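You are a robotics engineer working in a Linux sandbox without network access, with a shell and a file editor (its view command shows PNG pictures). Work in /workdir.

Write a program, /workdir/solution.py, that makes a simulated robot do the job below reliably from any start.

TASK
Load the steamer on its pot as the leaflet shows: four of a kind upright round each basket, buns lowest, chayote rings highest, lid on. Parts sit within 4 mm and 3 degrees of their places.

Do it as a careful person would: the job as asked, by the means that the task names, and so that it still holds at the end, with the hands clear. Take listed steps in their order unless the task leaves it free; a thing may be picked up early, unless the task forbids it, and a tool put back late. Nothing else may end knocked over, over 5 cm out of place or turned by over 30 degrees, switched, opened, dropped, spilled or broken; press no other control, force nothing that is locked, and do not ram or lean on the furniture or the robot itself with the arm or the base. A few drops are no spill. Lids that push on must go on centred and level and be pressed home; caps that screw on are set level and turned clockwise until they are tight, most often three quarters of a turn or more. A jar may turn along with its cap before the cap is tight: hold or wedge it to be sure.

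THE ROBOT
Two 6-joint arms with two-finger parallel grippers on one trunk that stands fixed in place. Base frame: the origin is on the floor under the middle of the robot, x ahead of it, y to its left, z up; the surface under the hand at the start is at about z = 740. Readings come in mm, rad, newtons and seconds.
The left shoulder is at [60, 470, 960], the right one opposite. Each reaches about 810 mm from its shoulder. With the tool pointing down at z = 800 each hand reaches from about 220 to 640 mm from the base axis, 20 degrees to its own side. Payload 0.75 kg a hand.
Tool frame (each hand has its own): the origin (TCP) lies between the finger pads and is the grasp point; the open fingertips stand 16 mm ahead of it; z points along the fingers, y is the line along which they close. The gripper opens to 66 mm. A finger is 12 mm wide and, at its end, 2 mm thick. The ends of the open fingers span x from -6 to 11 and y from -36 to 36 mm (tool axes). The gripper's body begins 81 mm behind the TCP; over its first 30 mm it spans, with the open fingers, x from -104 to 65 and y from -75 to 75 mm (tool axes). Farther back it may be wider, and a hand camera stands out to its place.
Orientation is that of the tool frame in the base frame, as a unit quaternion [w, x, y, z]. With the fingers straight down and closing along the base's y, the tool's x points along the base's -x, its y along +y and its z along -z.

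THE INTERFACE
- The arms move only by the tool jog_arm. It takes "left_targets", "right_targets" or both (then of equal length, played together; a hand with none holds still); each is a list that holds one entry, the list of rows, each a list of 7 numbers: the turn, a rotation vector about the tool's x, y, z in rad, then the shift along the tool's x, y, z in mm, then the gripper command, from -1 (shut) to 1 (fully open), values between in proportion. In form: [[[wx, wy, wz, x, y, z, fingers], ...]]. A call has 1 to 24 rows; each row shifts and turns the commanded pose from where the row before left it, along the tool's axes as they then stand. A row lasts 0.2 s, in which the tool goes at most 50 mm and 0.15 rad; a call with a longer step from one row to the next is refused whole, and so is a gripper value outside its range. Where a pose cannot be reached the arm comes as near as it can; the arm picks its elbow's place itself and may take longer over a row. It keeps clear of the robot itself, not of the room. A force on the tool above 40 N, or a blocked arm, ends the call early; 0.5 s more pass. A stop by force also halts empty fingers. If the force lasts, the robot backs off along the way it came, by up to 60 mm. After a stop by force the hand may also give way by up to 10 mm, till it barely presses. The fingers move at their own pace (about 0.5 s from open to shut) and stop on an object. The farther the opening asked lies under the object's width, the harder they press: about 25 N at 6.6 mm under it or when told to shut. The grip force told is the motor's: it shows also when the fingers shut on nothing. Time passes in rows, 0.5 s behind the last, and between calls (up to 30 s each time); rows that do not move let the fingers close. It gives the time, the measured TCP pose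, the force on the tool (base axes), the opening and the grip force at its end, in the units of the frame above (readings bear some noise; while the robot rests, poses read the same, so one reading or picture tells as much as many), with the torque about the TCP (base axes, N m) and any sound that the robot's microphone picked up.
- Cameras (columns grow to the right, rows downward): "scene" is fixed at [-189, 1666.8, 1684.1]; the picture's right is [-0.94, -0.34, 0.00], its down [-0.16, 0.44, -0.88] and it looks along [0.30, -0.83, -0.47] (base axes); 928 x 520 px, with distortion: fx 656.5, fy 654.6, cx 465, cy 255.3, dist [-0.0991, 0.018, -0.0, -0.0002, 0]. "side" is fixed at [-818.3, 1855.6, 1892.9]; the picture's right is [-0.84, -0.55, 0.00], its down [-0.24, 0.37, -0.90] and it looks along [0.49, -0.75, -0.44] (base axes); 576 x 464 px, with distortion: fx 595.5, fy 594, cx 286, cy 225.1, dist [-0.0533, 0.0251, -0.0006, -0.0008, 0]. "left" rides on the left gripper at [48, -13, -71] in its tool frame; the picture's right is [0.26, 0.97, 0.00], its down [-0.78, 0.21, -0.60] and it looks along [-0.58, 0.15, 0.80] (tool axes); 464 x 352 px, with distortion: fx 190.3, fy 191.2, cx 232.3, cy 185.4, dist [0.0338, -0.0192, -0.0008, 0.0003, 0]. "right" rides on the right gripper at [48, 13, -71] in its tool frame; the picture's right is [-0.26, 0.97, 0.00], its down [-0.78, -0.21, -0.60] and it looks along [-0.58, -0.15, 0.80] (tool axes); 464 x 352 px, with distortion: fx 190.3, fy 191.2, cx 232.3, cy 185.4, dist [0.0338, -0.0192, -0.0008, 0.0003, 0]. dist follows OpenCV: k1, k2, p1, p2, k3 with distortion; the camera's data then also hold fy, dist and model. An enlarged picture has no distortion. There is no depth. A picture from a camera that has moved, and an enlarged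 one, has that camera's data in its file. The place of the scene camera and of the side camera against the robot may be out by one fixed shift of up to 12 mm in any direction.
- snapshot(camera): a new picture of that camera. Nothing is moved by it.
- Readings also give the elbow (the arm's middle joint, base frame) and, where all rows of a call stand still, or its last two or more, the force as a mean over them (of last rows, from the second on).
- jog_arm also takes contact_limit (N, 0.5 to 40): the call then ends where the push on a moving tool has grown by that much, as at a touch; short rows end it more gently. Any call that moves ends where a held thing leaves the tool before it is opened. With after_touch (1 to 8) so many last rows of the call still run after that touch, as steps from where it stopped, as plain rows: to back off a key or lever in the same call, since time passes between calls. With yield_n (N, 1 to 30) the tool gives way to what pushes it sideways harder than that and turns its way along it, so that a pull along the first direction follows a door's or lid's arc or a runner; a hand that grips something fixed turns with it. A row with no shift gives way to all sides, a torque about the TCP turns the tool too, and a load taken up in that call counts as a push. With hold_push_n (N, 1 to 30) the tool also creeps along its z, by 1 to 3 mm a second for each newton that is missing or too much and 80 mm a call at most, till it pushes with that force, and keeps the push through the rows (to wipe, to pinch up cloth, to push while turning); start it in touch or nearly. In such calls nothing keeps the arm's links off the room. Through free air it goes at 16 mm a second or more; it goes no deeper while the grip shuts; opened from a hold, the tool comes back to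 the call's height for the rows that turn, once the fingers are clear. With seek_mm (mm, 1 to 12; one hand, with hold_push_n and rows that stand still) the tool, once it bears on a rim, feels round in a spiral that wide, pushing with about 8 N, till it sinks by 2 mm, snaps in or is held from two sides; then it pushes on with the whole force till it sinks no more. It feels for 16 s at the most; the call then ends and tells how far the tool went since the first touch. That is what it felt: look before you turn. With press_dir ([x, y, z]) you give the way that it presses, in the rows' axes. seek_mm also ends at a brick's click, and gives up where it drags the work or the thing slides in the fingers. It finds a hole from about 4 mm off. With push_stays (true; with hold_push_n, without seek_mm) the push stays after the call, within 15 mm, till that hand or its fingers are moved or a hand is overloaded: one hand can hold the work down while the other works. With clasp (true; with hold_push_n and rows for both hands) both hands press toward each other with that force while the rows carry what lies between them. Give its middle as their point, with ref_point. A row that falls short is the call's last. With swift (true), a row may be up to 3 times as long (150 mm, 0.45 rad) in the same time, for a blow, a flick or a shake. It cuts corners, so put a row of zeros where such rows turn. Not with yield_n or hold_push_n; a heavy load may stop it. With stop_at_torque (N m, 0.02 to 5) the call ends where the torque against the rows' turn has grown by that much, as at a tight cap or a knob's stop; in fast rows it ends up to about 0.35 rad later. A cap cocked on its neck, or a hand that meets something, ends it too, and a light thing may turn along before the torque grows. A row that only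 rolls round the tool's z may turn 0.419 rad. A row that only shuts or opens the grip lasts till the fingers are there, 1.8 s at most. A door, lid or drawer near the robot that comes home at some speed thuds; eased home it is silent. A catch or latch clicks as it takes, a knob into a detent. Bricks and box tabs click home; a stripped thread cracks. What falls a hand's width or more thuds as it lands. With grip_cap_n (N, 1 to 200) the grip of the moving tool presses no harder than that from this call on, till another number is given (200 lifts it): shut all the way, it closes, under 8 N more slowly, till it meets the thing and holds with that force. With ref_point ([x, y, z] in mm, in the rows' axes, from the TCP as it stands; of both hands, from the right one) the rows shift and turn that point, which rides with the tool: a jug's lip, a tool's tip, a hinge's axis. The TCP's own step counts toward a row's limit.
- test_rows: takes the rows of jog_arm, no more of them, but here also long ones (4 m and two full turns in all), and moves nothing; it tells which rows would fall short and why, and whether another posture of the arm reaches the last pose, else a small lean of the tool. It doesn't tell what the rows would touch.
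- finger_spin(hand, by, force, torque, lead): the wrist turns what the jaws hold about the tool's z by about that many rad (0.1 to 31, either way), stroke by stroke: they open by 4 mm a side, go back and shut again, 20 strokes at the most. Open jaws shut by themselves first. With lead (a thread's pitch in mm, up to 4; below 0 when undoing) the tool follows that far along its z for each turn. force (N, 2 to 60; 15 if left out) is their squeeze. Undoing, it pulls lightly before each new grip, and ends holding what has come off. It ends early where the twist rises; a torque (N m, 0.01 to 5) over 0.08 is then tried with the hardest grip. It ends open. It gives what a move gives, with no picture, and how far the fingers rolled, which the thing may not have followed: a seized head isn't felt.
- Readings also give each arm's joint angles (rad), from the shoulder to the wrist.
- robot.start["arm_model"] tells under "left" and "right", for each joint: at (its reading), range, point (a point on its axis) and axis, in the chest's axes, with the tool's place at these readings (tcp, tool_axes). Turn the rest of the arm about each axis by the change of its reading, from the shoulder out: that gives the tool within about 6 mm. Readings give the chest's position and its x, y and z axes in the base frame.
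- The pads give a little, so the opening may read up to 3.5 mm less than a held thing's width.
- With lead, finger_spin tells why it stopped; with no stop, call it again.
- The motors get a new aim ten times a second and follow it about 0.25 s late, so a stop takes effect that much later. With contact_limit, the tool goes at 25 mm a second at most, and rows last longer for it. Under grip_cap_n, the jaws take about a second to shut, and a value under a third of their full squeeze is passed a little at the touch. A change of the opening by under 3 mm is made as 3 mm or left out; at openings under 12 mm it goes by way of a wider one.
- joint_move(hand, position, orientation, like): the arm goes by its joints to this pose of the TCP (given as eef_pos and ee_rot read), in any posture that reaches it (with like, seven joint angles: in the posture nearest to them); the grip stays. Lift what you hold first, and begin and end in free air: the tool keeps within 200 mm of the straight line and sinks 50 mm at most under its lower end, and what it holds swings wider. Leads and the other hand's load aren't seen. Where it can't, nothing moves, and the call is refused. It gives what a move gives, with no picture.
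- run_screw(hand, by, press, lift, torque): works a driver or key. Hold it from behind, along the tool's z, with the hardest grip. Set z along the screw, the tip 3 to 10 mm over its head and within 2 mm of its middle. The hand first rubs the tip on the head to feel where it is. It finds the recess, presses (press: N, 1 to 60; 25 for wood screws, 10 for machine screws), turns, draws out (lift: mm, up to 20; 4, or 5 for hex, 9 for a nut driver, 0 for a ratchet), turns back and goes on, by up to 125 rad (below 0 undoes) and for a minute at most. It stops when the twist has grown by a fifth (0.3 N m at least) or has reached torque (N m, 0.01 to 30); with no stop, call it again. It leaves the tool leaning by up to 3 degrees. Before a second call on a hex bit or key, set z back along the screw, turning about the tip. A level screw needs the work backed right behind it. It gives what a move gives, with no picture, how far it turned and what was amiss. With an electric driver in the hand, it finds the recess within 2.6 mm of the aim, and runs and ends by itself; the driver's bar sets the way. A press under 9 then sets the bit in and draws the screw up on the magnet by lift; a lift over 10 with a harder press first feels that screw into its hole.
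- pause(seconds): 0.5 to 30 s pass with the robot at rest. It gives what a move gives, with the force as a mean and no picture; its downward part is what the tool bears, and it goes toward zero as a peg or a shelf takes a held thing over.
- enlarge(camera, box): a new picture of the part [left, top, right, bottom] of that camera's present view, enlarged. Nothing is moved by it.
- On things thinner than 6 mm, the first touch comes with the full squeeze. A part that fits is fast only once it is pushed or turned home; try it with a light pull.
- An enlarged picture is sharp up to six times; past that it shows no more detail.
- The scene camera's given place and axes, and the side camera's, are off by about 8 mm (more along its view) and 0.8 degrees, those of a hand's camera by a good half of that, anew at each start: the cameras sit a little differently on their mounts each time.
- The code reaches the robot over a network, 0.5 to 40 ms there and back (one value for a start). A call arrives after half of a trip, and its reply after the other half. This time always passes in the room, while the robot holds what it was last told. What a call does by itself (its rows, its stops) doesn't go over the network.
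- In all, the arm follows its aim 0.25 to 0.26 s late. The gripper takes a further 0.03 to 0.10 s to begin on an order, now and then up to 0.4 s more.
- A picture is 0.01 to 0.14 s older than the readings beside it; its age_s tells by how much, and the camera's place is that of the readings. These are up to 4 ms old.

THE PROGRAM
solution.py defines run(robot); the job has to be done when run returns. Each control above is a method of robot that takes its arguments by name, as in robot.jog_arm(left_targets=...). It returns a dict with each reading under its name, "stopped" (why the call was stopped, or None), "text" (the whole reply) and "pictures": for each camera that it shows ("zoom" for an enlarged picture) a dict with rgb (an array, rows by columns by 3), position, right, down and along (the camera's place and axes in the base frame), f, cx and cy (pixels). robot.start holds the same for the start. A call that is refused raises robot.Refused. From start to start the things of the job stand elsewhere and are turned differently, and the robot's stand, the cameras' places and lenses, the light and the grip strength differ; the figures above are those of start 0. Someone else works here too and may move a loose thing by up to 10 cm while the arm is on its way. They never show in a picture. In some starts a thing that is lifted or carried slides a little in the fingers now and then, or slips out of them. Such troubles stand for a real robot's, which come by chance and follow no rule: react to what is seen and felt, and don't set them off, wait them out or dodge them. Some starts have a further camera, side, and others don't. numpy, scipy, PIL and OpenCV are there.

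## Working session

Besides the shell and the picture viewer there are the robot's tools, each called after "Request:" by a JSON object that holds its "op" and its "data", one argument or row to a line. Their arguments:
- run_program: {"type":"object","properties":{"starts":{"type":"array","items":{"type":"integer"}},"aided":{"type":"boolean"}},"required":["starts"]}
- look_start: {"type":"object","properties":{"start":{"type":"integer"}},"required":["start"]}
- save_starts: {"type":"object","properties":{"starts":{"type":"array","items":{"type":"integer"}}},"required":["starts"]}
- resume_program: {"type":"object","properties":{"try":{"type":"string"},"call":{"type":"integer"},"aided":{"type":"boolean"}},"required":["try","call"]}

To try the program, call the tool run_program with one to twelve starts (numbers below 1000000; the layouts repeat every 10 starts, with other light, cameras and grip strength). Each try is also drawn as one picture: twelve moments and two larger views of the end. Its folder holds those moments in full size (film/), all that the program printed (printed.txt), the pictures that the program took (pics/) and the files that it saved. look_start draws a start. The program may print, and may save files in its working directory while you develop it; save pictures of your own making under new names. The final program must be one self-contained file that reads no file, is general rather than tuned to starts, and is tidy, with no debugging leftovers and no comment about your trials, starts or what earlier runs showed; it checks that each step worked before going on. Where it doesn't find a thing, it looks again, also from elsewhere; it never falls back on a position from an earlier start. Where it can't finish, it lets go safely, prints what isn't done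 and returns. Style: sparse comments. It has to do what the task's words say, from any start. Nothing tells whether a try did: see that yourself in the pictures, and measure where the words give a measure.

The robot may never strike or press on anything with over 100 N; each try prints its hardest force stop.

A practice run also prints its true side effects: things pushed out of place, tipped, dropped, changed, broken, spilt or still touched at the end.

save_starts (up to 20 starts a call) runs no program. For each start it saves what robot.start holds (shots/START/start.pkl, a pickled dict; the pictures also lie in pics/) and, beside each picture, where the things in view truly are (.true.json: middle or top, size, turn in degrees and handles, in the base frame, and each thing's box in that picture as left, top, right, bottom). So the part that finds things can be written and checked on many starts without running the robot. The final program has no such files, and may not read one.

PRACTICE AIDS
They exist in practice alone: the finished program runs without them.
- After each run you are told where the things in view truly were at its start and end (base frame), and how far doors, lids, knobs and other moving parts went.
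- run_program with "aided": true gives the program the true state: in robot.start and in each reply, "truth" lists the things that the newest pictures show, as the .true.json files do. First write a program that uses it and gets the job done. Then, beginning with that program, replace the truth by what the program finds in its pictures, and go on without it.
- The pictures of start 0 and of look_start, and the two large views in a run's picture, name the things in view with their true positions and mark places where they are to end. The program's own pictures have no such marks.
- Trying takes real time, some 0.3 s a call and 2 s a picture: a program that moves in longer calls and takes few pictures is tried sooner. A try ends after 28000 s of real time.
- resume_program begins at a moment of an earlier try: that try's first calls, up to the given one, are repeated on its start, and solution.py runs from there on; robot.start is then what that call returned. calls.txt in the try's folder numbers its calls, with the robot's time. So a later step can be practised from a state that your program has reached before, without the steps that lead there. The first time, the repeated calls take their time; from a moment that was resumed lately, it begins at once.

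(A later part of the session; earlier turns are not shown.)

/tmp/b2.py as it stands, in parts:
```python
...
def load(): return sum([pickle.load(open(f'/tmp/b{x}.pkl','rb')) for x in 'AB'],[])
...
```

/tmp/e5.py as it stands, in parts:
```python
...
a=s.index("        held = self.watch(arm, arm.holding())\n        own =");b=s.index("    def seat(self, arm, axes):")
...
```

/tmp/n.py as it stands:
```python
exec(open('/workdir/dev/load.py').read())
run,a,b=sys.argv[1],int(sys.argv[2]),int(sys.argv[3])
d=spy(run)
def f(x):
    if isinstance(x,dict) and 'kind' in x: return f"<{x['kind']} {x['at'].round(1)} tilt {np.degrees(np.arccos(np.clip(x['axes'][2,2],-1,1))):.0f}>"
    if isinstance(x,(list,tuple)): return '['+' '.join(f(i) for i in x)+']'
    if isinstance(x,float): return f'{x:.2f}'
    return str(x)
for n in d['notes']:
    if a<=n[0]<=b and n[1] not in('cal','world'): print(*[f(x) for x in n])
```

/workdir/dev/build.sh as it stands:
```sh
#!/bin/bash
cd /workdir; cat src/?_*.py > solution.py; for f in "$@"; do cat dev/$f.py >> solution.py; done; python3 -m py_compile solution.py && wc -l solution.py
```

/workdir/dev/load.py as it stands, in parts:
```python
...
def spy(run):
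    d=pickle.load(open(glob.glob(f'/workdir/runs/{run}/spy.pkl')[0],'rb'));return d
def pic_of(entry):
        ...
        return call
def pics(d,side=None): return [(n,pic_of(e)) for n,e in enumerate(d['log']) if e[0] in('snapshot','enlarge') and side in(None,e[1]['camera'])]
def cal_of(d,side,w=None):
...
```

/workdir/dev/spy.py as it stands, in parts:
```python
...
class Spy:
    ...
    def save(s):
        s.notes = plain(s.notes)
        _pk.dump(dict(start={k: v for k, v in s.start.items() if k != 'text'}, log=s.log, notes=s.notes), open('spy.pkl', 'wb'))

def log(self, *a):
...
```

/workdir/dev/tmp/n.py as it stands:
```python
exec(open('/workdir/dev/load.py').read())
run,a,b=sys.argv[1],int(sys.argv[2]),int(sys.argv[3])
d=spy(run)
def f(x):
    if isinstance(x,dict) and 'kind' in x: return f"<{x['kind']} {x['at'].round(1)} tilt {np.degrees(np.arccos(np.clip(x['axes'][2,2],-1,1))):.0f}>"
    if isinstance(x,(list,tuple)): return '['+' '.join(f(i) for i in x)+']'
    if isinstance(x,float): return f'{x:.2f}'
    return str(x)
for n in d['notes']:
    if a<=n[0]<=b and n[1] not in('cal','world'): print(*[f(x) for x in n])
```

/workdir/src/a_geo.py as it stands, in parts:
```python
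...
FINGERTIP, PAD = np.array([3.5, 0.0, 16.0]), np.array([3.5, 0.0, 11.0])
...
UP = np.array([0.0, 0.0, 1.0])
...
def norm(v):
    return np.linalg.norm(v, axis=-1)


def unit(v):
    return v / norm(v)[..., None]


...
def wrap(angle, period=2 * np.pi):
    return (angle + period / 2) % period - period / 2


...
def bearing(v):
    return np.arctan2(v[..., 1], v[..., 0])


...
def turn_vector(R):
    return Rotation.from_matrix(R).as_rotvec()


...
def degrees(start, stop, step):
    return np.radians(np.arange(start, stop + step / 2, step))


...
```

View /workdir/runs/031_start196/film.png

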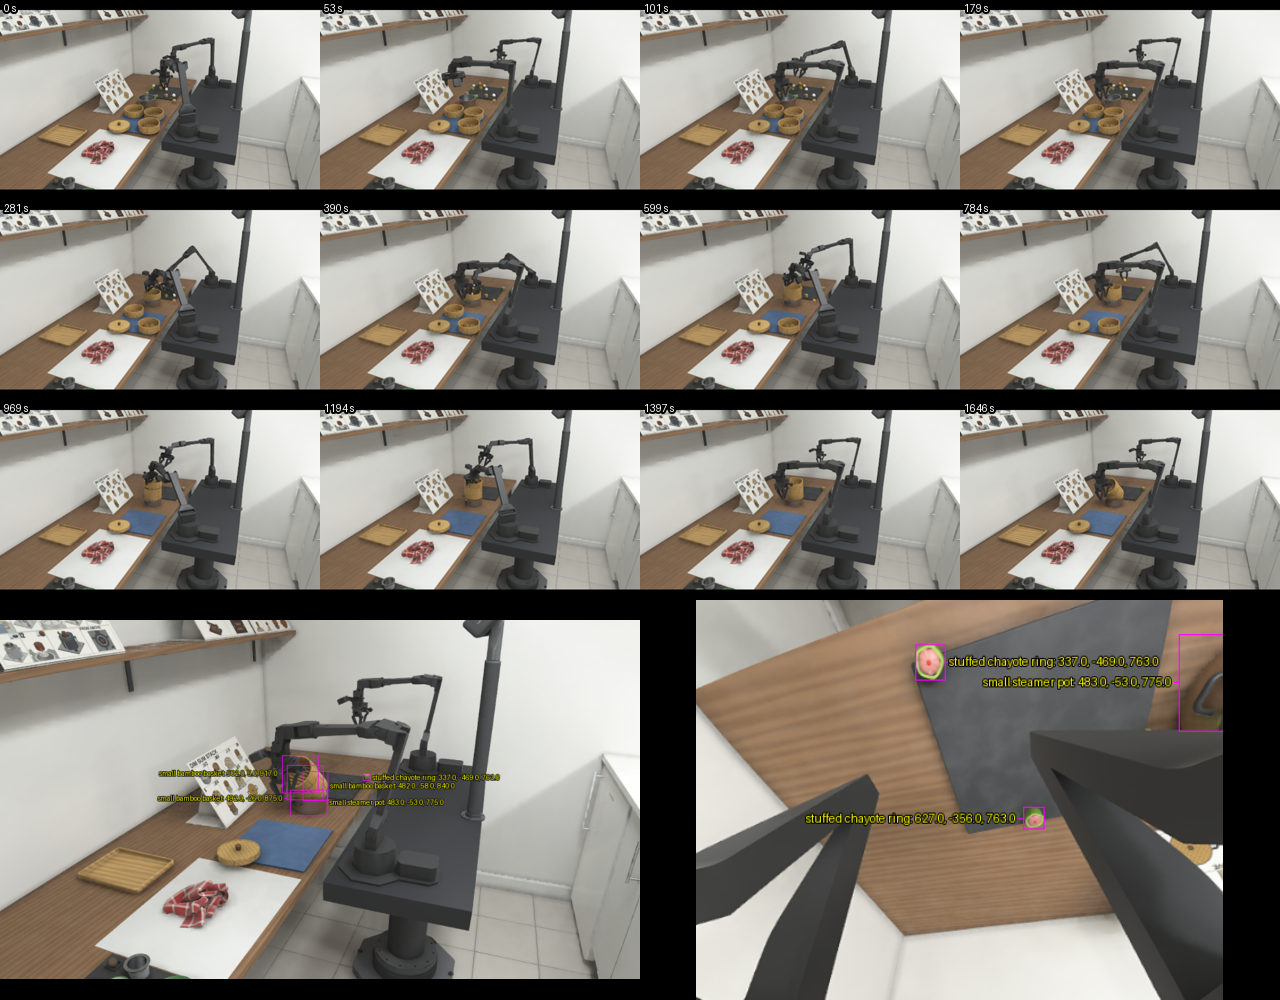

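```bash
cd /workdir && python3 - <<'EOF'
s=open('dev/spy.py').read()
s=s.replace("""        _pk.dump(dict(start={k: v for k, v in s.start.items() if k != 'text'}, log=s.log, notes=s.notes), open('spy.pkl', 'wb'))
""","""        blob = _pk.dumps(dict(start={k: v for k, v in s.start.items() if k != 'text'}, log=s.log, notes=s.notes))
        for i in range(0, len(blob), 30000000): open('spy.pkl' + (str(i // 30000000) if i else ''), 'wb').write(blob[i:i + 30000000])
""")
open('dev/spy.py','w').write(s)
s=open('dev/load.py').read()
s=s.replace("""d=pickle.load(open(glob.glob(f'/workdir/runs/{run}/spy.pkl')[0],'rb'));return d""","""return pickle.loads(b''.join(open(f,'rb').read() for f in sorted(glob.glob(f'/workdir/runs/{run}/spy.pkl*'))))""")
open('dev/load.py','w').write(s)
EOF
grep -n "blob" dev/spy.py; grep -n "pickle.loads" dev/load.py; sh dev/build.sh spy retry; sed -n 1,120p src/a_geo.py
```

```text
27:        blob = _pk.dumps(dict(start={k: v for k, v in s.start.items() if k != 'text'}, log=s.log, notes=s.notes))
28:        for i in range(0, len(blob), 30000000): open('spy.pkl' + (str(i // 30000000) if i else ''), 'wb').write(blob[i:i + 30000000])
24:    return pickle.loads(b''.join(open(f,'rb').read() for f in sorted(glob.glob(f'/workdir/runs/{run}/spy.pkl*'))))
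2567 solution.py
"""Load a dim sum steamer: three baskets on the pot, four pieces of food in each, lid on top.

Lengths are in mm and angles in rad. All things are found with the hand cameras,
which first calibrate the arms on the pot and the baskets.
"""
import contextlib
import itertools
from dataclasses import dataclass, field

import cv2
import numpy as np
from scipy.ndimage import gaussian_filter1d
from scipy.optimize import least_squares, minimize
from scipy.signal import fftconvolve
from scipy.spatial.transform import Rotation

TABLE, MAT = 740.0, 750.0
POT_RIM = 810.0
POT_BAND, BASKET_BAND = (77.0, 69.0), (74.7, 69.7)
HEIGHT = {'pot': POT_RIM - TABLE, 'basket': 56.0, 'lid': 30.0}
PITCH = {'basket': 48.0, 'lid': 22.0}
BASKET_DEPTH, KNOB_HEIGHT = 44.0, 18.0
SLAT_PITCH, SLAT_CONTRAST, WEAVE_PITCH = 15.0, 0.04, 9.87
SLOT_RADIUS = 37.0
DIP = np.radians(2.5)

WORK_AREA = np.array([480.0, 60.0, POT_RIM])  # where the search begins: between the hands, in reach of both
BEHIND_POT = np.array([330.0, 0.0, 0.0])  # room that is kept free for the leaflet

SHOULDER = {'left': np.array([60.0, 470.0, 960.0]), 'right': np.array([60.0, -470.0, 960.0])}
UPPER_ARM, FOREARM, HAND = np.array([59.55, 0.0, 300.0]), 300.0, 199.75
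ELBOW_STRAIGHT = np.arctan2(UPPER_ARM[0], UPPER_ARM[2])
JOINT_LOW = np.array([-1.9, -1.2, ELBOW_STRAIGHT + 0.28, -1.6, 0.25, -2.85])
JOINT_HIGH = np.array([1.9, 1.13, 2.7, 1.6, 2.08, 2.85])
FINGERTIP, PAD = np.array([3.5, 0.0, 16.0]), np.array([3.5, 0.0, 11.0])
FINGER_OUTLINE = np.array([[11.8, 7.7, 0.5], [8.4, 0.7, 16.8], [-1.5, 0.3, 15.7], [-6.4, 1.5, 0.5]])
LINE_OF_SIGHT = np.array([-0.26, 0.0, 0.966])
UP = np.array([0.0, 0.0, 1.0])


class Trouble(Exception):
    """A step could not be done."""


class Halt(Trouble):
    """The robot ended a move early."""


# ---------------------------------------------------------------- geometry

def norm(v):
    return np.linalg.norm(v, axis=-1)


def unit(v):
    return v / norm(v)[..., None]


def ramp(value, low, high):
    return np.clip((value - low) / (high - low), 0, 1)


def best_first(rated):
    """The things of (rating, thing) pairs, in order of falling rating."""
    return [thing for _, thing in sorted(rated, key=lambda pair: -pair[0])]


def wrap(angle, period=2 * np.pi):
    return (angle + period / 2) % period - period / 2


def heading(angle):
    return np.stack([np.cos(angle), np.sin(angle), np.zeros_like(angle)], -1)


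def bearing(v):
    return np.arctan2(v[..., 1], v[..., 0])


def at_height(p, z):
    return np.array([p[0], p[1], z])


def apply(R, v):
    return (R @ np.asarray(v)[..., None])[..., 0]


def turn(vector):
    return Rotation.from_rotvec(vector).as_matrix()


def turn_vector(R):
    return Rotation.from_matrix(R).as_rotvec()


def about(k, angle):
    c, s = np.cos(angle), np.sin(angle)
    R = np.zeros(np.shape(angle) + (3, 3))
    i, j = (k + 1) % 3, (k + 2) % 3
    R[..., k, k], R[..., i, i], R[..., j, j], R[..., j, i], R[..., i, j] = 1, c, c, s, -s
    return R


def tool_axes(yaw, lean=0.0):
    """Fingers down, then leant so that they point toward the heading yaw."""
    return about(2, yaw) @ about(1, np.pi - lean)


def tilt_of(axis):
    return np.arccos(np.clip(axis[2], -1, 1))


def grid(*axes):
    return [a.ravel() for a in np.meshgrid(*axes, indexing='ij')]


def degrees(start, stop, step):
    return np.radians(np.arange(start, stop + step / 2, step))
```

Request:
{"op": "run_program", "data": {
  "starts": [186,196,199,179],
  "aided": true
}}

```text
start 186: the program ran to its end; ended at 1552 s after 942 calls; force stops 0; side effects: none; picture: runs/032_start186/film.png
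truly, at the start (base frame, mm): small steamer pot middle [542.0, -19.0, 775.0], turned -90.0 degrees; small bamboo basket middle [387.0, 203.0, 778.0], turned -88.0 degrees; white bun middle [650.0, -438.0, 765.0], turned 86.0 degrees; white bun middle [370.0, -254.0, 765.0], turned 1.0 degrees; white bun middle [488.0, -381.0, 765.0], turned -137.0 degrees; white bun middle [543.0, -474.0, 765.0], turned 61.0 degrees; small bamboo basket middle [553.0, 208.0, 778.0], turned -63.0 degrees; yellow pork dumpling middle [332.0, -142.0, 755.0], turned 6.0 degrees; yellow pork dumpling middle [551.0, -390.0, 766.0], turned -19.0 degrees; yellow pork dumpling middle [434.0, -219.0, 766.0], turned 30.0 degrees; yellow pork dumpling middle [615.0, -529.0, 755.0], turned -5.0 degrees; small bamboo basket middle [352.0, 378.0, 778.0], turned 88.0 degrees; stuffed chayote ring middle [627.0, -356.0, 763.0], turned 58.0 degrees; stuffed chayote ring middle [337.0, -469.0, 763.0], turned 26.0 degrees; stuffed chayote ring middle [520.0, -181.0, 763.0], turned 75.0 degrees; stuffed chayote ring middle [629.0, -214.0, 763.0], turned -159.0 degrees
truly, at the end (base frame, mm): small steamer pot middle [505.0, -39.0, 775.0], turned -93.0 degrees; small bamboo basket middle [504.0, -39.0, 830.0], turned 86.0 degrees; white bun middle [479.0, -9.0, 829.0], turned 178.0 degrees; white bun middle [528.0, -65.0, 829.0], turned -12.0 degrees; white bun middle [476.0, -61.0, 829.0], turned -95.0 degrees; white bun middle [530.0, -14.0, 829.0], turned -95.0 degrees; small bamboo basket middle [502.0, -38.0, 878.0], turned -94.0 degrees; yellow pork dumpling middle [474.0, -61.0, 878.0], turned 148.0 degrees; yellow pork dumpling middle [525.0, -67.0, 878.0], turned 95.0 degrees; yellow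 pork dumpling middle [529.0, -13.0, 878.0], turned -130.0 degrees; yellow pork dumpling middle [477.0, -10.0, 878.0], turned 110.0 degrees; small bamboo basket middle [502.0, -37.0, 926.0], turned -91.0 degrees; stuffed chayote ring middle [529.0, -64.0, 923.0], turned 117.0 degrees; stuffed chayote ring middle [477.0, -62.0, 923.0], turned -30.0 degrees; stuffed chayote ring middle [530.0, -11.0, 923.0], turned -101.0 degrees; woven steamer lid middle [503.0, -35.0, 970.0], turned 88.0 degrees
The steamer is loaded.

start 196: the program ran to its end; ended at 1883 s after 1138 calls; force stops 1, the hardest at 40 N; side effects: none; picture: runs/032_start196/film.png
truly, at the start (base frame, mm): small steamer pot middle [542.0, -19.0, 775.0], turned -90.0 degrees; small bamboo basket middle [387.0, 203.0, 778.0], turned -88.0 degrees; white bun middle [650.0, -438.0, 765.0], turned 86.0 degrees; white bun middle [370.0, -254.0, 765.0], turned 1.0 degrees; white bun middle [488.0, -381.0, 765.0], turned -137.0 degrees; white bun middle [543.0, -474.0, 765.0], turned 61.0 degrees; small bamboo basket middle [553.0, 208.0, 778.0], turned -63.0 degrees; yellow pork dumpling middle [332.0, -142.0, 755.0], turned 6.0 degrees; yellow pork dumpling middle [551.0, -390.0, 766.0], turned -19.0 degrees; yellow pork dumpling middle [434.0, -219.0, 766.0], turned 30.0 degrees; yellow pork dumpling middle [615.0, -529.0, 755.0], turned -5.0 degrees; small bamboo basket middle [352.0, 378.0, 778.0], turned 88.0 degrees; stuffed chayote ring middle [627.0, -356.0, 763.0], turned 58.0 degrees; stuffed chayote ring middle [337.0, -469.0, 763.0], turned 26.0 degrees; stuffed chayote ring middle [520.0, -181.0, 763.0], turned 75.0 degrees; stuffed chayote ring middle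 [629.0, -214.0, 763.0], turned -159.0 degrees
truly, at the end (base frame, mm): small steamer pot middle [499.0, -34.0, 775.0], turned -103.0 degrees; small bamboo basket middle [505.0, -33.0, 835.0], turned 110.0 degrees; white bun middle [488.0, -38.0, 832.0], turned 63.0 degrees; white bun middle [472.0, -73.0, 830.0], turned 102.0 degrees; white bun middle [453.0, -12.0, 833.0], turned -148.0 degrees; white bun middle [457.0, -43.0, 829.0], turned -60.0 degrees; small bamboo basket middle [499.0, -33.0, 882.0], turned -86.0 degrees; yellow pork dumpling middle [454.0, -62.0, 877.0], turned -157.0 degrees; yellow pork dumpling middle [446.0, -33.0, 877.0], turned -86.0 degrees; yellow pork dumpling middle [475.0, -40.0, 880.0], turned -56.0 degrees; yellow pork dumpling middle [479.0, -79.0, 878.0], turned -22.0 degrees; small bamboo basket middle [493.0, -35.0, 930.0], turned -125.0 degrees; stuffed chayote ring middle [627.0, -356.0, 763.0], turned 58.0 degrees; stuffed chayote ring middle [337.0, -469.0, 763.0], turned 26.0 degrees; stuffed chayote ring middle [520.0, -181.0, 763.0], turned 75.0 degrees; stuffed chayote ring middle [629.0, -214.0, 763.0], turned -159.0 degrees
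T 468 a dumpling is not where it was
T 472 a dumpling has been moved
T 641 the left arm cannot follow its path
T 788 the left arm cannot follow its path
T 896 the left arm cannot follow its path
T 997 the left arm cannot follow its path
T 1030 the left arm cannot follow its path
T 1037 in recovery the left arm was stopped in row 2 (left hand): the force on the tool passed its limit at 4
T 1070 the steamer is not where it was
T 1100 the steamer is not where it was
T 1128 the steamer is not where it was
Stopped because the steamer is not where it was. Not done: put on the basket for the chayotes; set four chayotes round it; put on the lid.

start 199: the program ran to its end; ended at 1556 s after 911 calls; force stops 0; side effects: none; picture: runs/032_start199/film.png
truly, at the start (base frame, mm): small steamer pot middle [481.0, -34.0, 775.0], turned 9.0 degrees; small bamboo basket middle [381.0, 214.0, 778.0], turned -93.0 degrees; white bun middle [292.0, -443.0, 759.0], turned 94.0 degrees; white bun middle [505.0, -493.0, 765.0], turned 9.0 degrees; white bun middle [402.0, -239.0, 765.0], turned 96.0 degrees; white bun middle [402.0, -483.0, 765.0], turned 174.0 degrees; small bamboo basket middle [547.0, 206.0, 778.0], turned -68.0 degrees; yellow pork dumpling middle [638.0, -251.0, 766.0], turned -70.0 degrees; yellow pork dumpling middle [668.0, -442.0, 755.0], turned -88.0 degrees; yellow pork dumpling middle [341.0, -503.0, 756.0], turned 160.0 degrees; yellow pork dumpling middle [489.0, -411.0, 766.0], turned -168.0 degrees; small bamboo basket middle [356.0, 455.0, 775.0], turned 3.0 degrees; stuffed chayote ring middle [652.0, -312.0, 759.0], turned 108.0 degrees; stuffed chayote ring middle [553.0, -261.0, 763.0], turned -93.0 degrees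; stuffed chayote ring middle [419.0, -342.0, 763.0], turned -103.0 degrees; stuffed chayote ring middle [589.0, -495.0, 763.0], turned -177.0 degrees
truly, at the end (base frame, mm): small steamer pot middle [476.0, -35.0, 775.0], turned 5.0 degrees; small bamboo basket middle [473.0, -33.0, 878.0], turned -178.0 degrees; white bun middle [449.0, -60.0, 829.0], turned -110.0 degrees; white bun middle [446.0, -11.0, 829.0], turned -113.0 degrees; white bun middle [499.0, -6.0, 829.0], turned -56.0 degrees; small bamboo basket middle [473.0, -33.0, 926.0], turned 9.0 degrees; yellow pork dumpling middle [502.0, -54.0, 878.0], turned -55.0 degrees; yellow pork dumpling middle [449.0, -59.0, 878.0], turned -61.0 degrees; yellow pork dumpling middle [498.0, -4.0, 878.0], turned 81.0 degrees; small bamboo basket middle [476.0, -34.0, 830.0], turned -178.0 degrees; stuffed chayote ring middle [443.0, -12.0, 923.0], turned -143.0 degrees; stuffed chayote ring middle [452.0, -62.0, 923.0], turned -38.0 degrees; stuffed chayote ring middle [495.0, -2.0, 923.0], turned 112.0 degrees; stuffed chayote ring middle [504.0, -54.0, 923.0], turned -68.0 degrees; woven steamer lid middle [473.0, -32.0, 970.0], turned -81.0 degrees; black board middle [476.0, -335.0, 745.0], turned -95.0 degrees
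T 162 the right arm was stopped in row 9 (right hand): the held thing left the tool; the command
A bun has slipped out of the right hand.
T 172 a bun has been moved
T 744 a lid is not where it was
The steamer is loaded.

start 179: the program ran to its end; ended at 1473 s after 854 calls; force stops 0; side effects: none; picture: runs/032_start179/film.png
truly, at the start (base frame, mm): small steamer pot middle [481.0, -34.0, 775.0], turned 9.0 degrees; small bamboo basket middle [381.0, 214.0, 778.0], turned -93.0 degrees; white bun middle [292.0, -443.0, 759.0], turned 94.0 degrees; white bun middle [505.0, -493.0, 765.0], turned 9.0 degrees; white bun middle [402.0, -239.0, 765.0], turned 96.0 degrees; white bun middle [402.0, -483.0, 765.0], turned 174.0 degrees; small bamboo basket middle [547.0, 206.0, 778.0], turned -68.0 degrees; yellow pork dumpling middle [638.0, -251.0, 766.0], turned -70.0 degrees; yellow pork dumpling middle [668.0, -442.0, 755.0], turned -88.0 degrees; yellow pork dumpling middle [341.0, -503.0, 756.0], turned 160.0 degrees; yellow pork dumpling middle [489.0, -411.0, 766.0], turned -168.0 degrees; small bamboo basket middle [356.0, 455.0, 775.0], turned 3.0 degrees; stuffed chayote ring middle [652.0, -312.0, 759.0], turned 108.0 degrees; stuffed chayote ring middle [553.0, -261.0, 763.0], turned -93.0 degrees; stuffed chayote ring middle [419.0, -342.0, 763.0], turned -103.0 degrees; stuffed chayote ring middle [589.0, -495.0, 763.0], turned -177.0 degrees
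truly, at the end (base frame, mm): small steamer pot middle [477.0, -35.0, 775.0], turned 6.0 degrees; small bamboo basket middle [474.0, -34.0, 878.0], turned -177.0 degrees; white bun middle [502.0, -59.0, 829.0], turned -89.0 degrees; white bun middle [450.0, -61.0, 829.0], turned 55.0 degrees; white bun middle [503.0, -8.0, 829.0], turned -54.0 degrees; white bun middle [449.0, -9.0, 829.0], turned -115.0 degrees; small bamboo basket middle [473.0, -33.0, 926.0], turned 9.0 degrees; yellow pork dumpling middle [498.0, -5.0, 878.0], turned 22.0 degrees; yellow pork dumpling middle [452.0, -59.0, 878.0], turned -60.0 degrees; yellow pork dumpling middle [503.0, -55.0, 878.0], turned -22.0 degrees; small bamboo basket middle [476.0, -35.0, 830.0], turned -179.0 degrees; stuffed chayote ring middle [444.0, -11.0, 923.0], turned -117.0 degrees; stuffed chayote ring middle [453.0, -63.0, 923.0], turned -42.0 degrees; stuffed chayote ring middle [496.0, -2.0, 923.0], turned 110.0 degrees; stuffed chayote ring middle [504.0, -54.0, 923.0], turned -67.0 degrees; woven steamer lid middle [474.0, -32.0, 970.0], turned -81.0 degrees
T 400 a chayote was taken for something else
The steamer is loaded.
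```

```bash
cd /workdir && cat > dev/jolt.py <<'EOF'
exec(open('/workdir/dev/load.py').read())
def truths(d):
    for n,(name,k,r) in enumerate(d['log']):
        if isinstance(r,dict) and r.get('truth') and name not in('snapshot','enlarge'): yield n,(r['truth']['things'] if isinstance(r['truth'],dict) else r['truth'])
def state(tt):
    pot=[t for t in tt if 'pot' in t['name']]
    if not pot: return {}
    st={'P':pot[0]};P=np.array(pot[0]['centre'],float)
    for t in tt:
        c=np.array(t['centre'],float)
        if t is pot[0] or norm((c-P)[:2])>60: continue
        if 'basket' in t['name'] or 'lid' in t['name']:
            if min(abs(c[2]-z) for z in(830,878,926,970))<3: st['B%d'%round((c[2]-782)/48)]=t
        elif min(abs(c[2]-z) for z in(829,878,923))<3:
            st['F%d%d'%(round((c[2]-782)/48),int(wrap(bearing(c-P)-np.radians(pot[0]['yaw']))//(np.pi/2))%4)]=t
    return st
thr=float(os.environ.get('THR',1.9))
for run in sorted(sum([glob.glob('/workdir/runs/'+a) for a in sys.argv[1:]],[])):
    run=run.split('/')[-1];d=spy(run);print(run);last={};ev=[]
    for n,tt in truths(d):
        st=state(tt);ch=[]
        for k in st:
            if k in last:
                dp=norm(np.subtract(st[k]['centre'],last[k]['centre'])[:2]);dy=wrap(st[k]['yaw']-last[k]['yaw'],360)
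                if dp>thr or (k[0]!='F' and abs(dy)>thr): ch.append((k,dp,dy))
        if len([c for c in ch if c[0][0]=='F'])>1 or any(c[0][0]!='F' for c in ch):
            ev.append((n+.5,'   call %d: '%n+' '.join('%s %.0f/%+.0f'%c for c in ch)))
        last=st
    for x in d['notes']:
        if x[1] in('regrip','T'): ev.append((x[0],'%d %s'%(x[0],' '.join(map(str,x[1:])))))
        if x[1]=='done': ev.append((x[0],'%d done %s'%(x[0],x[2])))
    print(*[e[1] for e in sorted(ev)],sep='\n')
EOF
python3 dev/jolt.py 032_start179 032_start199 032_start186
```

```text
032_start179
108 done basket
265 done basket
278 regrip basket soft
   call 278: F13 2/-2 F12 3/-2 B1 2/-3
301 done basket
314 regrip basket hard
   call 314: P 2/-2 F13 4/-4 F12 5/-6 F10 2/-4 B1 2/-5
336 done basket
400 T 400 a chayote was taken for something else
500 done basket
512 regrip basket soft
   call 512: B2 1/-2 F22 2/-2 F23 2/-2
536 done basket
549 regrip basket hard
   call 549: B2 2/-3 F22 4/-2 F23 2/-4 F21 2/-4
571 done basket
720 done lid
734 regrip lid soft
755 done lid
767 regrip lid hard
785 done lid
798 regrip lid soft
817 done lid
829 regrip lid hard
852 done lid
032_start186
   call 74: P 2/-1
   call 75: P 16/+0
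   call 76: P 23/-1
137 done basket
270 done basket
282 regrip basket soft
   call 282: B1 1/-2 F10 2/-3 F13 2/-2
306 done basket
318 regrip basket hard
339 done basket
592 done basket
604 regrip basket soft
   call 604: B2 3/-4 F23 5/-4 F20 5/-4 F21 2/-3 F22 2/-3
626 done basket
638 regrip basket hard
661 done basket
795 done lid
808 regrip lid soft
828 done lid
843 regrip lid hard
867 done lid
882 regrip lid soft
907 done lid
920 regrip lid hard
940 done lid
032_start199
102 done basket
162 T 162 the right arm was stopped in row 9 (right hand): the held thing left the tool; the command
172 T 172 a bun has been moved
314 done basket
326 regrip basket soft
   call 326: F12 2/-1 F13 2/-2
348 done basket
360 regrip basket hard
   call 360: P 3/-2 F11 2/-4
381 done basket
544 done basket
557 regrip basket soft
   call 557: B2 2/-3 F23 4/-4 F22 3/-3 F20 2/-4
584 done basket
596 regrip basket hard
   call 596: B2 1/-3 F12 2/-1 F22 2/-4 F21 4/-4 F20 2/-4
620 done basket
744 T 744 a lid is not where it was
776 done lid
788 regrip lid soft
809 done lid
820 regrip lid hard
838 done lid
851 regrip lid soft
873 done lid
887 regrip lid hard
909 done lid
```

```bash
cd /workdir && python3 dev/jolt.py 032_start196 | cut -c1-150 | head -70; python3 /tmp/n.py 032_start196 570 700 | grep -v "^  " | cut -c1-190
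```

```text
032_start196
   call 76: P 3/-2
   call 77: P 14/+0
   call 78: P 22/+0
140 done basket
322 done basket
335 regrip basket soft
   call 335: B1 3/-2 F10 2/-2 F13 3/-2 F12 2/-2
361 done basket
373 regrip basket hard
   call 373: P 2/-2
396 done basket
468 T 468 a dumpling is not where it was
472 T 472 a dumpling has been moved
619 done basket
632 regrip basket soft
   call 632: B2 2/-3 F23 3/-2 F22 2/-3 F20 3/-2
641 T 641 the left arm cannot follow its path
662 regrip basket soft
   call 663: F10 3/-1 B2 1/-4 F23 8/-8 F21 4/-5
   call 691: B3 2/+0
696 done basket
707 regrip basket soft
   call 707: B2 1/-2 F23 3/-4 F21 3/-3 F20 5/-2
744 done basket
755 regrip basket hard
   call 755: B2 1/-2
   call 786: B2 2/+0
788 T 788 the left arm cannot follow its path
807 regrip basket hard
   call 807: F10 3/-2 F13 2/-1 F23 10/-8 F22 4/-5
   call 808: F23 2/+1 F22 3/+0
838 done basket
850 regrip basket soft
   call 850: B2 0/-3 F23 4/-6 F21 4/-6 F20 5/-5
876 done basket
889 regrip basket hard
   call 889: F23 6/-6 F22 2/-5
896 T 896 the left arm cannot follow its path
919 regrip basket hard
946 done basket
959 regrip basket soft
   call 959: B2 1/-2 F23 56/-138 F21 2/-2
997 T 997 the left arm cannot follow its path
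1021 regrip basket soft
   call 1021: B2 1/-2
1030 T 1030 the left arm cannot follow its path
   call 1035: B1 2/+3 F10 10/-25 F11 17/+15 F22 35/+116
   call 1036: P 7/-4
1037 T 1037 in recovery the left arm was stopped in row 2 (left hand): the force on the tool passed its limit at 4
   call 1045: F13 37/+158 F23 28/+71
1064 regrip basket soft
   call 1064: F13 39/-160 F23 6/-10 F20 16/-2
   call 1066: F13 2/+2 F23 59/+76
1070 T 1070 the steamer is not where it was
1094 regrip basket soft
1100 T 1100 the steamer is not where it was
1123 regrip basket soft
1128 T 1128 the steamer is not where it was
570 hover right <dumpling [384.1  59.8 755.2] tilt 0> <dumpling [385.   60.  755.1] tilt 0>
573 down [ 0.27 -0.05 -0.24]
574 shut dumpling 26.90
577 hand <dumpling [527.3 -79.9 929.7] tilt 1> <dumpling [527.5 -79.9 929.7] tilt 76> [-0.21  0.01  0.01]
581 slot right 2 [-0.25 -0.33  0.26] [0.25 0.33 0.54]
584 left <dumpling [525.7 -79.4 878.1] tilt 0> False [0.38 0.09 0.16]
586 check [0.76 1.57 2.45 0.87] <dumpling [474.2 -76.1 877.6] tilt 0> <dumpling [529.2 -28.  877.5] tilt 0> <dumpling [478.5 -22.5 877.4] tilt 0> <dumpling [526.4 -79.2 877.6] tilt 0>
588 plan basket 5.36 5.26 2.95 {'p': array([-71.62,  14.33, -14.89]), 'R': array([[ 0.3 ,  0.94,  0.17],
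593 hover left <basket [356.9 369.1 806.6] tilt 0> <basket [356.7 368.5 806. ] tilt 0>
595 down [ 0.48  0.67 -1.57]
596 shut basket 4.60
604 watch <basket [491.4 -38.6 996.4] tilt 3> <basket [481.2 -35.4 999.2] tilt 4> <basket [500.9 -51.6 906.1] tilt 0>
605 align -0.09 [ 0.   -0.29 -0.62 -0.32 -0.05 -0.7  -0.39 -0.57 -0.65 -3.2 ]
607 watch <basket [500.1 -52.1 972.2] tilt 3> <basket [501.2 -50.3 968.7] tilt 3> <basket [500.9 -51.6 906.1] tilt 0>
609 watch <basket [500.9 -53.3 972.8] tilt 3> <basket [500.9 -53.1 972.9] tilt 3> <basket [500.9 -51.6 906.1] tilt 0>
610 align 0.09 [ 0.   -0.29 -0.62 -0.32 -0.05 -0.7  -0.39 -0.57 -0.65 -3.2  -0.28]
612 watch <basket [500.7 -53.4 968.5] tilt 3> <basket [500.9 -53.6 968.9] tilt 3> <basket [500.9 -51.6 906.1] tilt 0>
612 over [ 0.93 -0.24 14.9 ] [ 0.32 -0.05  0.19]
616 watch <basket [499.4 -52.7 957.7] tilt 3> <basket [499.3 -52.7 957.5] tilt 3> <basket [500.9 -51.6 906.1] tilt 0>
616 in [-1.08  0.98  3.49] [ 0.6   0.4  -0.03] 2.89
619 watch <basket [499.3 -52.7 957.5] tilt 3> <basket [499.7 -49.7 953.7] tilt 0> <basket [500.9 -51.6 906.1] tilt 0>
619 done basket [-1.54  1.21 -0.4 ] 0.45 -0.08
623 plan basket 5.32 5.32 2.93 {'p': array([-71.62,  14.33, -14.89]), 'R': array([[ 0.3 ,  0.94,  0.17],
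629 hover left <basket [499.8 -50.4 953.7] tilt 0> <basket [500.  -50.3 954.3] tilt 0>
632 down [0.6  0.03 1.64]
632 regrip basket soft
634 shut basket 4.50
640 watch <basket [491.  -38.6 997. ] tilt 3> <basket [ 479.1  -32.3 1000.2] tilt 8> <basket [499.6 -50.  905.8] tilt 0>
641 align -0.05 [ 0.   -0.29 -0.62 -0.32 -0.05 -0.7  -0.39 -0.57 -0.65 -3.2  -0.28 -0.5 ]
641 T 641 the left arm cannot follow its path
653 plan basket 5.33 5.36 2.87 {'p': array([-71.62,  14.33, -14.89]), 'R': array([[ 0.3 ,  0.94,  0.17],
659 hover left <basket [499.  -49.1 953.8] tilt 0> <basket [499.  -48.7 954.1] tilt 0>
662 down [-0.29  0.44 -2.55]
662 regrip basket soft
664 shut basket 5.20
670 watch <basket [489.6 -37.  996.1] tilt 3> <basket [482.  -33.4 996.2] tilt 9> <basket [499.4 -49.4 906.2] tilt 0>
671 align 0.05 [ 0.   -0.29 -0.62 -0.32 -0.05 -0.7  -0.39 -0.57 -0.65 -3.2  -0.28 -0.5  -0.22]
673 watch <basket [500.7 -47.9 972.1] tilt 3> <basket [497.9 -52.3 970.7] tilt 3> <basket [499.4 -49.4 906.2] tilt 0>
674 align 0.03 [ 0.   -0.29 -0.62 -0.32 -0.05 -0.7  -0.39 -0.57 -0.65 -3.2  -0.28 -0.5  -0.22  0.38]
679 watch <basket [498.3 -51.7 967.3] tilt 4> <basket [498.8 -51.  968.1] tilt 3> <basket [499.4 -49.4 906.2] tilt 0>
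688 watch <basket [497.4 -53.  963.2] tilt 3> <basket [497.9 -52.3 964.1] tilt 3> <basket [499.4 -49.4 906.2] tilt 0>
688 over [-0.54 -0.55  9.97] [ 0.88  0.02 -0.48]
693 watch <basket [498.8 -53.4 953.3] tilt 3> <basket [499.9 -51.4 959.5] tilt 3> <basket [499.4 -49.4 906.2] tilt 0>
693 in [ 2.03 -0.17  5.37] [ 0.32 -0.57  0.27] 3.08
696 watch <basket [499.9 -51.4 959.5] tilt 3> <basket [500.2 -50.7 954.5] tilt 1> <basket [499.4 -49.4 906.2] tilt 0>
696 done basket [ 0.55 -1.92  0.36] 0.58 0.03
699 plan basket 5.31 5.36 2.85 {'p': array([-71.62,  14.33, -14.89]), 'R': array([[ 0.3 ,  0.94,  0.17],
```

```bash
cd /workdir && cat > /tmp/g1.py <<'EOF'
exec(open('/workdir/dev/load.py').read())
rows=[]
for f in sorted(glob.glob('/workdir/runs/0[23]*/spy.pkl')):
    name=f.split('/')[-2]
    if int(name[:3])<22 or name[:3]=='025': continue
    d=spy(name);last={};fresh=False
    for x in d['notes']:
        last[x[1]]=x
        if x[1]=='shut' and x[2]=='basket': fresh=True;w=x[3]
        if x[1]=='T': fresh=False
        if x[1]=='watch' and fresh and x[3]:
            fresh=False;g=last['plan'][-1];a,b=x[2],x[3]
            Rg=g['R'];tip=g['p']+Rg@FINGERTIP;out=unit(tip*[1,1,0]);tan=np.cross(UP,out)
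            lean=np.degrees(np.arcsin(Rg[:,2]@tan));flip=np.sign(Rg[:,0]@tan)
            rv=np.degrees(turn_vector(a['axes'].T@b['axes']));rv[2]=wrap(rv[2],180)
            tipw=a['at']+a['axes']@tip;tip2=(tipw-b['at'])@b['axes']
            rows.append((flip,round(lean),rv[2],rv@tan,rv@out,norm(tip2[:2]),tip2[2],w,last['hover'][3]['at'][2]>840,int(name.split('start')[1])))
for r in sorted(rows): print('flip %+d lean %+3d yaw %+.1f droop %+.1f roll %+.1f  tip r %.1f z %.1f w %.1f %d %d'%r)
EOF
python3 /tmp/g1.py
```

```text
flip -1 lean -30 yaw -10.4 droop +1.5 roll -0.6  tip r 71.2 z -25.6 w 4.3 0 119
flip -1 lean -30 yaw -10.2 droop +0.9 roll -0.6  tip r 71.4 z -25.5 w 4.5 0 179
flip -1 lean -30 yaw -10.1 droop +3.0 roll -2.6  tip r 73.1 z -25.6 w 5.3 0 186
flip -1 lean -30 yaw -9.7 droop +0.6 roll -0.4  tip r 71.9 z -25.7 w 4.5 0 149
flip -1 lean -30 yaw -9.6 droop +1.2 roll -0.7  tip r 72.6 z -26.1 w 4.3 0 199
flip -1 lean -30 yaw -9.5 droop +1.6 roll -0.5  tip r 72.1 z -25.5 w 4.4 0 139
flip -1 lean -30 yaw -9.3 droop -0.2 roll -0.8  tip r 71.8 z -26.0 w 4.3 0 126
flip -1 lean -30 yaw -9.2 droop -0.5 roll +0.0  tip r 71.4 z -25.9 w 4.5 0 186
flip -1 lean -30 yaw -9.1 droop +2.0 roll -0.9  tip r 73.6 z -26.2 w 4.6 0 119
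flip -1 lean -30 yaw -8.8 droop +0.3 roll -1.1  tip r 71.3 z -27.7 w 4.8 0 179
flip -1 lean -30 yaw -8.7 droop -1.8 roll -3.9  tip r 71.4 z -26.7 w 4.6 0 116
flip -1 lean -30 yaw -8.6 droop -1.1 roll -7.8  tip r 71.4 z -32.2 w 4.5 1 196
flip -1 lean -30 yaw -8.5 droop -0.2 roll -5.6  tip r 70.8 z -31.0 w 4.4 1 196
flip -1 lean -30 yaw -8.5 droop -0.0 roll -0.8  tip r 72.1 z -27.7 w 4.8 0 149
flip -1 lean -30 yaw -8.4 droop +0.5 roll -0.4  tip r 72.5 z -25.5 w 4.5 0 179
flip -1 lean -30 yaw -8.4 droop -0.6 roll -7.1  tip r 71.2 z -30.1 w 4.5 1 196
flip -1 lean -30 yaw -8.4 droop +0.8 roll -1.2  tip r 73.0 z -27.6 w 5.0 0 179
flip -1 lean -30 yaw -8.3 droop +3.8 roll -0.9  tip r 70.8 z -25.8 w 5.4 0 116
flip -1 lean -30 yaw -8.2 droop +2.8 roll -1.6  tip r 70.3 z -26.0 w 5.3 0 136
flip -1 lean -30 yaw -8.1 droop +0.4 roll -4.5  tip r 70.8 z -30.7 w 5.0 1 179
flip -1 lean -30 yaw -8.0 droop +1.3 roll -7.7  tip r 69.9 z -32.5 w 5.0 1 179
flip -1 lean -30 yaw -8.0 droop +1.2 roll -3.8  tip r 71.3 z -29.0 w 4.6 1 199
flip -1 lean -30 yaw -7.9 droop -0.2 roll -3.8  tip r 71.8 z -24.3 w 4.5 0 179
flip -1 lean -30 yaw -7.8 droop -0.7 roll -8.8  tip r 70.5 z -30.1 w 5.4 1 196
flip -1 lean -30 yaw -7.7 droop +0.5 roll -3.3  tip r 70.8 z -28.1 w 4.6 1 199
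flip -1 lean -30 yaw -7.6 droop +3.9 roll -2.8  tip r 72.6 z -26.5 w 5.3 0 196
flip -1 lean -30 yaw -7.6 droop -0.7 roll -5.2  tip r 64.5 z -26.0 w 4.3 1 199
flip -1 lean -30 yaw -7.5 droop -0.1 roll -3.4  tip r 71.7 z -25.3 w 4.5 0 149
flip -1 lean -30 yaw -7.5 droop -1.2 roll -7.0  tip r 70.1 z -31.1 w 4.6 1 196
flip -1 lean -30 yaw -7.4 droop +0.1 roll -4.6  tip r 72.5 z -30.5 w 5.0 1 179
flip -1 lean -30 yaw -7.3 droop -1.4 roll -6.2  tip r 71.2 z -30.5 w 4.6 1 196
flip -1 lean -30 yaw -7.3 droop -0.2 roll -3.5  tip r 71.8 z -24.7 w 4.4 0 139
flip -1 lean -30 yaw -7.1 droop -1.7 roll -6.8  tip r 70.6 z -29.5 w 4.8 1 196
flip -1 lean -30 yaw -7.0 droop -0.7 roll -3.3  tip r 71.4 z -25.5 w 4.5 0 179
flip -1 lean -30 yaw -7.0 droop -0.6 roll +0.1  tip r 71.7 z -28.6 w 4.9 0 199
flip -1 lean -30 yaw -6.7 droop +3.4 roll -2.2  tip r 72.7 z -26.5 w 5.0 0 126
flip -1 lean -30 yaw -6.7 droop -0.6 roll +1.8  tip r 73.8 z -30.4 w 4.6 0 196
flip -1 lean -30 yaw -6.6 droop -1.3 roll -11.0  tip r 70.9 z -15.1 w 4.2 0 119
flip -1 lean -30 yaw -6.4 droop -0.3 roll -7.1  tip r 70.4 z -29.3 w 4.6 1 199
flip -1 lean -30 yaw -6.4 droop -1.6 roll -7.8  tip r 70.3 z -29.1 w 5.0 1 196
flip -1 lean -30 yaw -6.4 droop -0.9 roll -4.8  tip r 71.3 z -19.8 w 4.3 0 199
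flip -1 lean -30 yaw -6.1 droop -0.9 roll -5.4  tip r 72.3 z -24.1 w 4.2 0 119
flip -1 lean -30 yaw -6.1 droop -0.6 roll -0.4  tip r 71.5 z -27.3 w 4.9 0 139
flip -1 lean -30 yaw -5.9 droop -4.0 roll -11.4  tip r 69.3 z -27.9 w 6.2 1 179
flip -1 lean -30 yaw -5.6 droop -2.2 roll -8.4  tip r 71.2 z -30.2 w 5.2 1 196
flip -1 lean -30 yaw -4.6 droop +4.1 roll -4.6  tip r 69.6 z -29.1 w 5.3 1 196
flip -1 lean -30 yaw -3.8 droop +3.7 roll -0.1  tip r 70.7 z -26.7 w 5.0 0 136
flip -1 lean -30 yaw -3.6 droop +4.2 roll -1.7  tip r 71.1 z -25.8 w 5.2 1 196
flip -1 lean -30 yaw -3.2 droop +2.5 roll -2.7  tip r 71.1 z -27.4 w 6.2 1 186
flip -1 lean -30 yaw -2.7 droop +4.1 roll -3.8  tip r 70.7 z -25.5 w 4.9 1 196
flip -1 lean -30 yaw -1.9 droop +4.4 roll -2.1  tip r 71.8 z -26.8 w 5.5 1 186
flip -1 lean -30 yaw -1.6 droop +5.7 roll -2.2  tip r 71.8 z -27.4 w 5.6 1 186
flip -1 lean -10 yaw +3.7 droop +0.9 roll -0.3  tip r 71.1 z -26.6 w 4.9 0 100
flip -1 lean  +0 yaw +2.7 droop -0.8 roll -0.0  tip r 72.2 z -25.6 w 5.2 0 177
flip -1 lean  +0 yaw +4.1 droop -0.9 roll +0.3  tip r 72.6 z -26.6 w 5.1 0 137
flip +1 lean -40 yaw -8.9 droop -0.6 roll -5.4  tip r 69.3 z -28.3 w 5.1 1 186
flip +1 lean -30 yaw -1.6 droop +3.0 roll -0.6  tip r 72.6 z -27.0 w 4.9 0 186
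flip +1 lean -30 yaw -1.3 droop +3.0 roll -0.4  tip r 70.6 z -26.9 w 4.8 0 126
flip +1 lean -30 yaw -1.0 droop +2.3 roll -0.7  tip r 71.1 z -27.7 w 4.7 0 116
flip +1 lean -30 yaw -0.9 droop +2.2 roll -0.6  tip r 70.9 z -26.6 w 4.6 0 196
flip +1 lean -30 yaw -0.7 droop +2.2 roll +0.0  tip r 71.0 z -28.5 w 4.6 0 136
```

```bash
cd /workdir && cat > /tmp/g2.py <<'EOF'
exec(open('/workdir/dev/load.py').read())
rows={}
for f in sorted(glob.glob('/workdir/runs/%s/spy.pkl'%sys.argv[1])):
    name=f.split('/')[-2]
    if int(name[:3])<20: continue
    d=spy(name);last={};fresh=False
    for x in d['notes']:
        last[x[1]]=x
        if x[1]=='shut' and x[2]=='basket': fresh=True;w=x[3]
        if x[1] in('T','chaos'): fresh=False
        if x[1]=='watch' and fresh and x[3]:
            fresh=False;g=last['plan'][-1];a,b=x[2],x[3]
            if last['hover'][3]['axes'][2,2]<.995: continue
            Rg=g['R'];tip=g['p']+Rg@FINGERTIP;out=unit(tip*[1,1,0]);tan=np.cross(UP,out)
            flip=-np.sign(Rg[:,0]@tan);lean=flip*np.degrees(np.arcsin(Rg[:,2]@tan))
            rv=np.degrees(turn_vector(a['axes'].T@b['axes']));rv[2]=wrap(rv[2],180)
            y=Rg[:,1]*np.sign(Rg[:,1]@out);ar=np.degrees(bearing(y))%180
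            rows.setdefault((round(ar)%180,flip,round(lean),bool(last['hover'][3]['at'][2]>840)),[]).append((ar-rv[2],w,rv@tan,rv@out))
for k in sorted(rows): print('around %3d flip %+d lean %+3d stack %d:'%k,*['%.1f(%.1f)'%v[:2] for v in sorted(rows[k])])
EOF
python3 /tmp/g2.py '0*'; python3 -c "
import pickle;d=pickle.load(open('/tmp/grips.pkl','rb'));print(type(d),len(d));print(d[:2] if isinstance(d,list) else d)" | head -30
```

```text
around   0 flip -1 lean +10 stack 0: 0.3(5.2)
around  10 flip -1 lean  +0 stack 0: 10.5(4.1) 10.7(4.1) 12.0(4.1)
around  10 flip +1 lean  +0 stack 0: 10.7(4.2)
around  20 flip +1 lean  +0 stack 0: 15.9(5.1) 17.3(5.2)
around  30 flip -1 lean +10 stack 0: 33.4(4.0)
around  40 flip +1 lean -10 stack 0: 35.9(5.1) 36.3(4.9)
around  50 flip +1 lean -30 stack 0: 57.4(4.4) 57.9(4.5) 59.5(4.4) 59.6(4.3) 59.7(4.5) 60.2(4.5) 60.4(4.3)
around  50 flip +1 lean -30 stack 1: 55.9(6.2) 56.4(4.6) 57.4(5.0) 57.6(4.3) 57.7(4.6) 58.0(4.6) 58.0(5.0) 58.1(5.0)
around  60 flip -1 lean  +0 stack 0: 56.5(4.2)
around  60 flip -1 lean +20 stack 0: 59.3(4.4)
around  70 flip -1 lean +20 stack 0: 75.6(5.1) 78.0(4.4)
around  70 flip +1 lean -30 stack 0: 76.1(4.9) 77.0(4.9) 78.4(5.0) 78.5(4.8) 78.8(4.8) 79.1(4.6)
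around  80 flip -1 lean +20 stack 0: 79.2(4.3) 80.1(4.3)
around  90 flip -1 lean +20 stack 0: 83.6(5.7)
around 100 flip -1 lean +10 stack 0: 100.9(4.2) 101.0(4.2)
around 110 flip -1 lean +10 stack 0: 106.3(5.4)
around 120 flip -1 lean  +0 stack 0: 123.0(4.2)
around 150 flip -1 lean +30 stack 0: 150.0(5.0)
around 150 flip +1 lean -30 stack 1: 151.6(5.6) 151.9(5.5) 153.2(6.2)
around 160 flip -1 lean +40 stack 1: 168.9(5.1)
around 160 flip +1 lean -30 stack 0: 166.7(4.6) 168.7(4.6) 169.0(4.6) 169.2(4.5) 169.3(4.3)
around 160 flip +1 lean -30 stack 1: 165.6(5.2) 166.4(5.0) 167.1(4.8) 167.3(4.6) 167.5(4.6) 167.8(5.4) 168.4(4.5) 168.5(4.4) 168.6(4.5)
around 170 flip -1 lean +30 stack 0: 170.7(4.6) 170.9(4.6) 171.0(4.7) 171.3(4.8) 171.6(4.9)
around 170 flip +1 lean -30 stack 0: 173.8(5.0) 176.7(5.0) 177.6(5.3) 178.2(5.3) 178.3(5.4) 179.1(5.3) 180.1(5.3)
around 170 flip +1 lean -30 stack 1: 172.7(4.9) 173.6(5.2) 174.6(5.3)
<class 'list'> 964
[{'run': '017_start0', 'k': 119, 'kind': 'bun', 'side': 'right', 'z': np.float64(765.0), 'tilt': 0, 'high': np.float64(-3.582339425589339), 'hightrue': np.float64(-6.299662706806998), 'off': array([-0.57972443, -0.28590265, -3.57623891]), 'w': [31.2, 30.6, 30.6, 30.6, 30.6], 'slide': np.float64(-0.11022832578316866), 't1': 0, 'slipped': False, 'lean': np.float64(1.8042667266387118), 'F': 6.1}, {'run': '017_start0', 'k': 140, 'kind': 'bun', 'side': 'left', 'z': np.float64(755.0), 'tilt': 0, 'high': np.float64(-3.917109544559594), 'hightrue': np.float64(-6.793309014495662), 'off': array([-0.07660486, -1.46037076, -3.94694753]), 'w': [29.3, 29.8, 29.8], 'slide': np.float64(-0.017326369596958102), 't1': 0, 'slipped': False, 'lean': np.float64(10.508498848495112), 'F': 8.2}]
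```

```bash
cd /workdir && cat > /tmp/g3.py <<'EOF'
exec(open('/workdir/dev/load.py').read())
rad=[];lid={}
for f in sorted(glob.glob('/workdir/runs/%s/spy.pkl'%sys.argv[1])):
    name=f.split('/')[-2]
    if int(name[:3])<20: continue
    d=spy(name);last={};fresh=False
    for x in d['notes']:
        last[x[1]]=x
        if x[1]=='shut' and x[2] in('basket','lid'): fresh=x[2];w=x[3]
        if x[1] in('T','chaos'): fresh=False
        if x[1]=='watch' and fresh and x[3]:
            g=last['plan'][-1];a,b=x[2],x[3];Rg=g['R'];tip=g['p']+Rg@FINGERTIP
            tipw=a['at']+a['axes']@tip;y=a['axes']@Rg[:,1]
            if fresh=='basket' and w<4.55: rad.append(abs((tipw-b['at']+27*b['axes'][:,2])@y))
            if fresh=='lid':
                rv=np.degrees(turn_vector(a['axes'].T@b['axes']))
                lid.setdefault((round(np.degrees(bearing(Rg[:,1])))%90,round(np.degrees(np.arccos(-Rg[2,2])))),[]).append('%+.1f(%.1f)'%(wrap(rv[2],90),w))
            fresh=False
print(np.sort(rad).round(1))
for k in sorted(lid): print(k,*lid[k])
EOF
python3 /tmp/g3.py '0*'
```

```text
[64.3 67.7 69.1 69.3 69.6 69.8 70.1 70.3 70.3 70.4 70.4 70.5 70.6 70.6 70.7 70.8 70.8 70.8 70.8 70.9 70.9 70.9 71.1 71.1 71.2 71.2 71.4 71.4 71.5 71.6 71.8 72.  72.4 78. ]
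(10, 15) -0.2(20.1)
(10, 45) -4.0(20.5) +0.1(20.2) +0.3(20.2) +0.1(20.2) +0.3(20.2) -2.4(20.2) +0.0(20.0) -0.4(20.2)
(20, 40) +0.3(20.0) +0.4(20.2)
(20, 45) +0.1(20.3) +1.0(20.0) +0.7(20.2) +0.1(20.2)
(20, 50) +1.2(20.2) +2.0(20.2) +0.7(20.2) +0.3(20.4) +6.1(20.0) +0.6(20.4) +0.2(20.2) +0.5(20.3)
(50, 30) +0.4(20.2)
```

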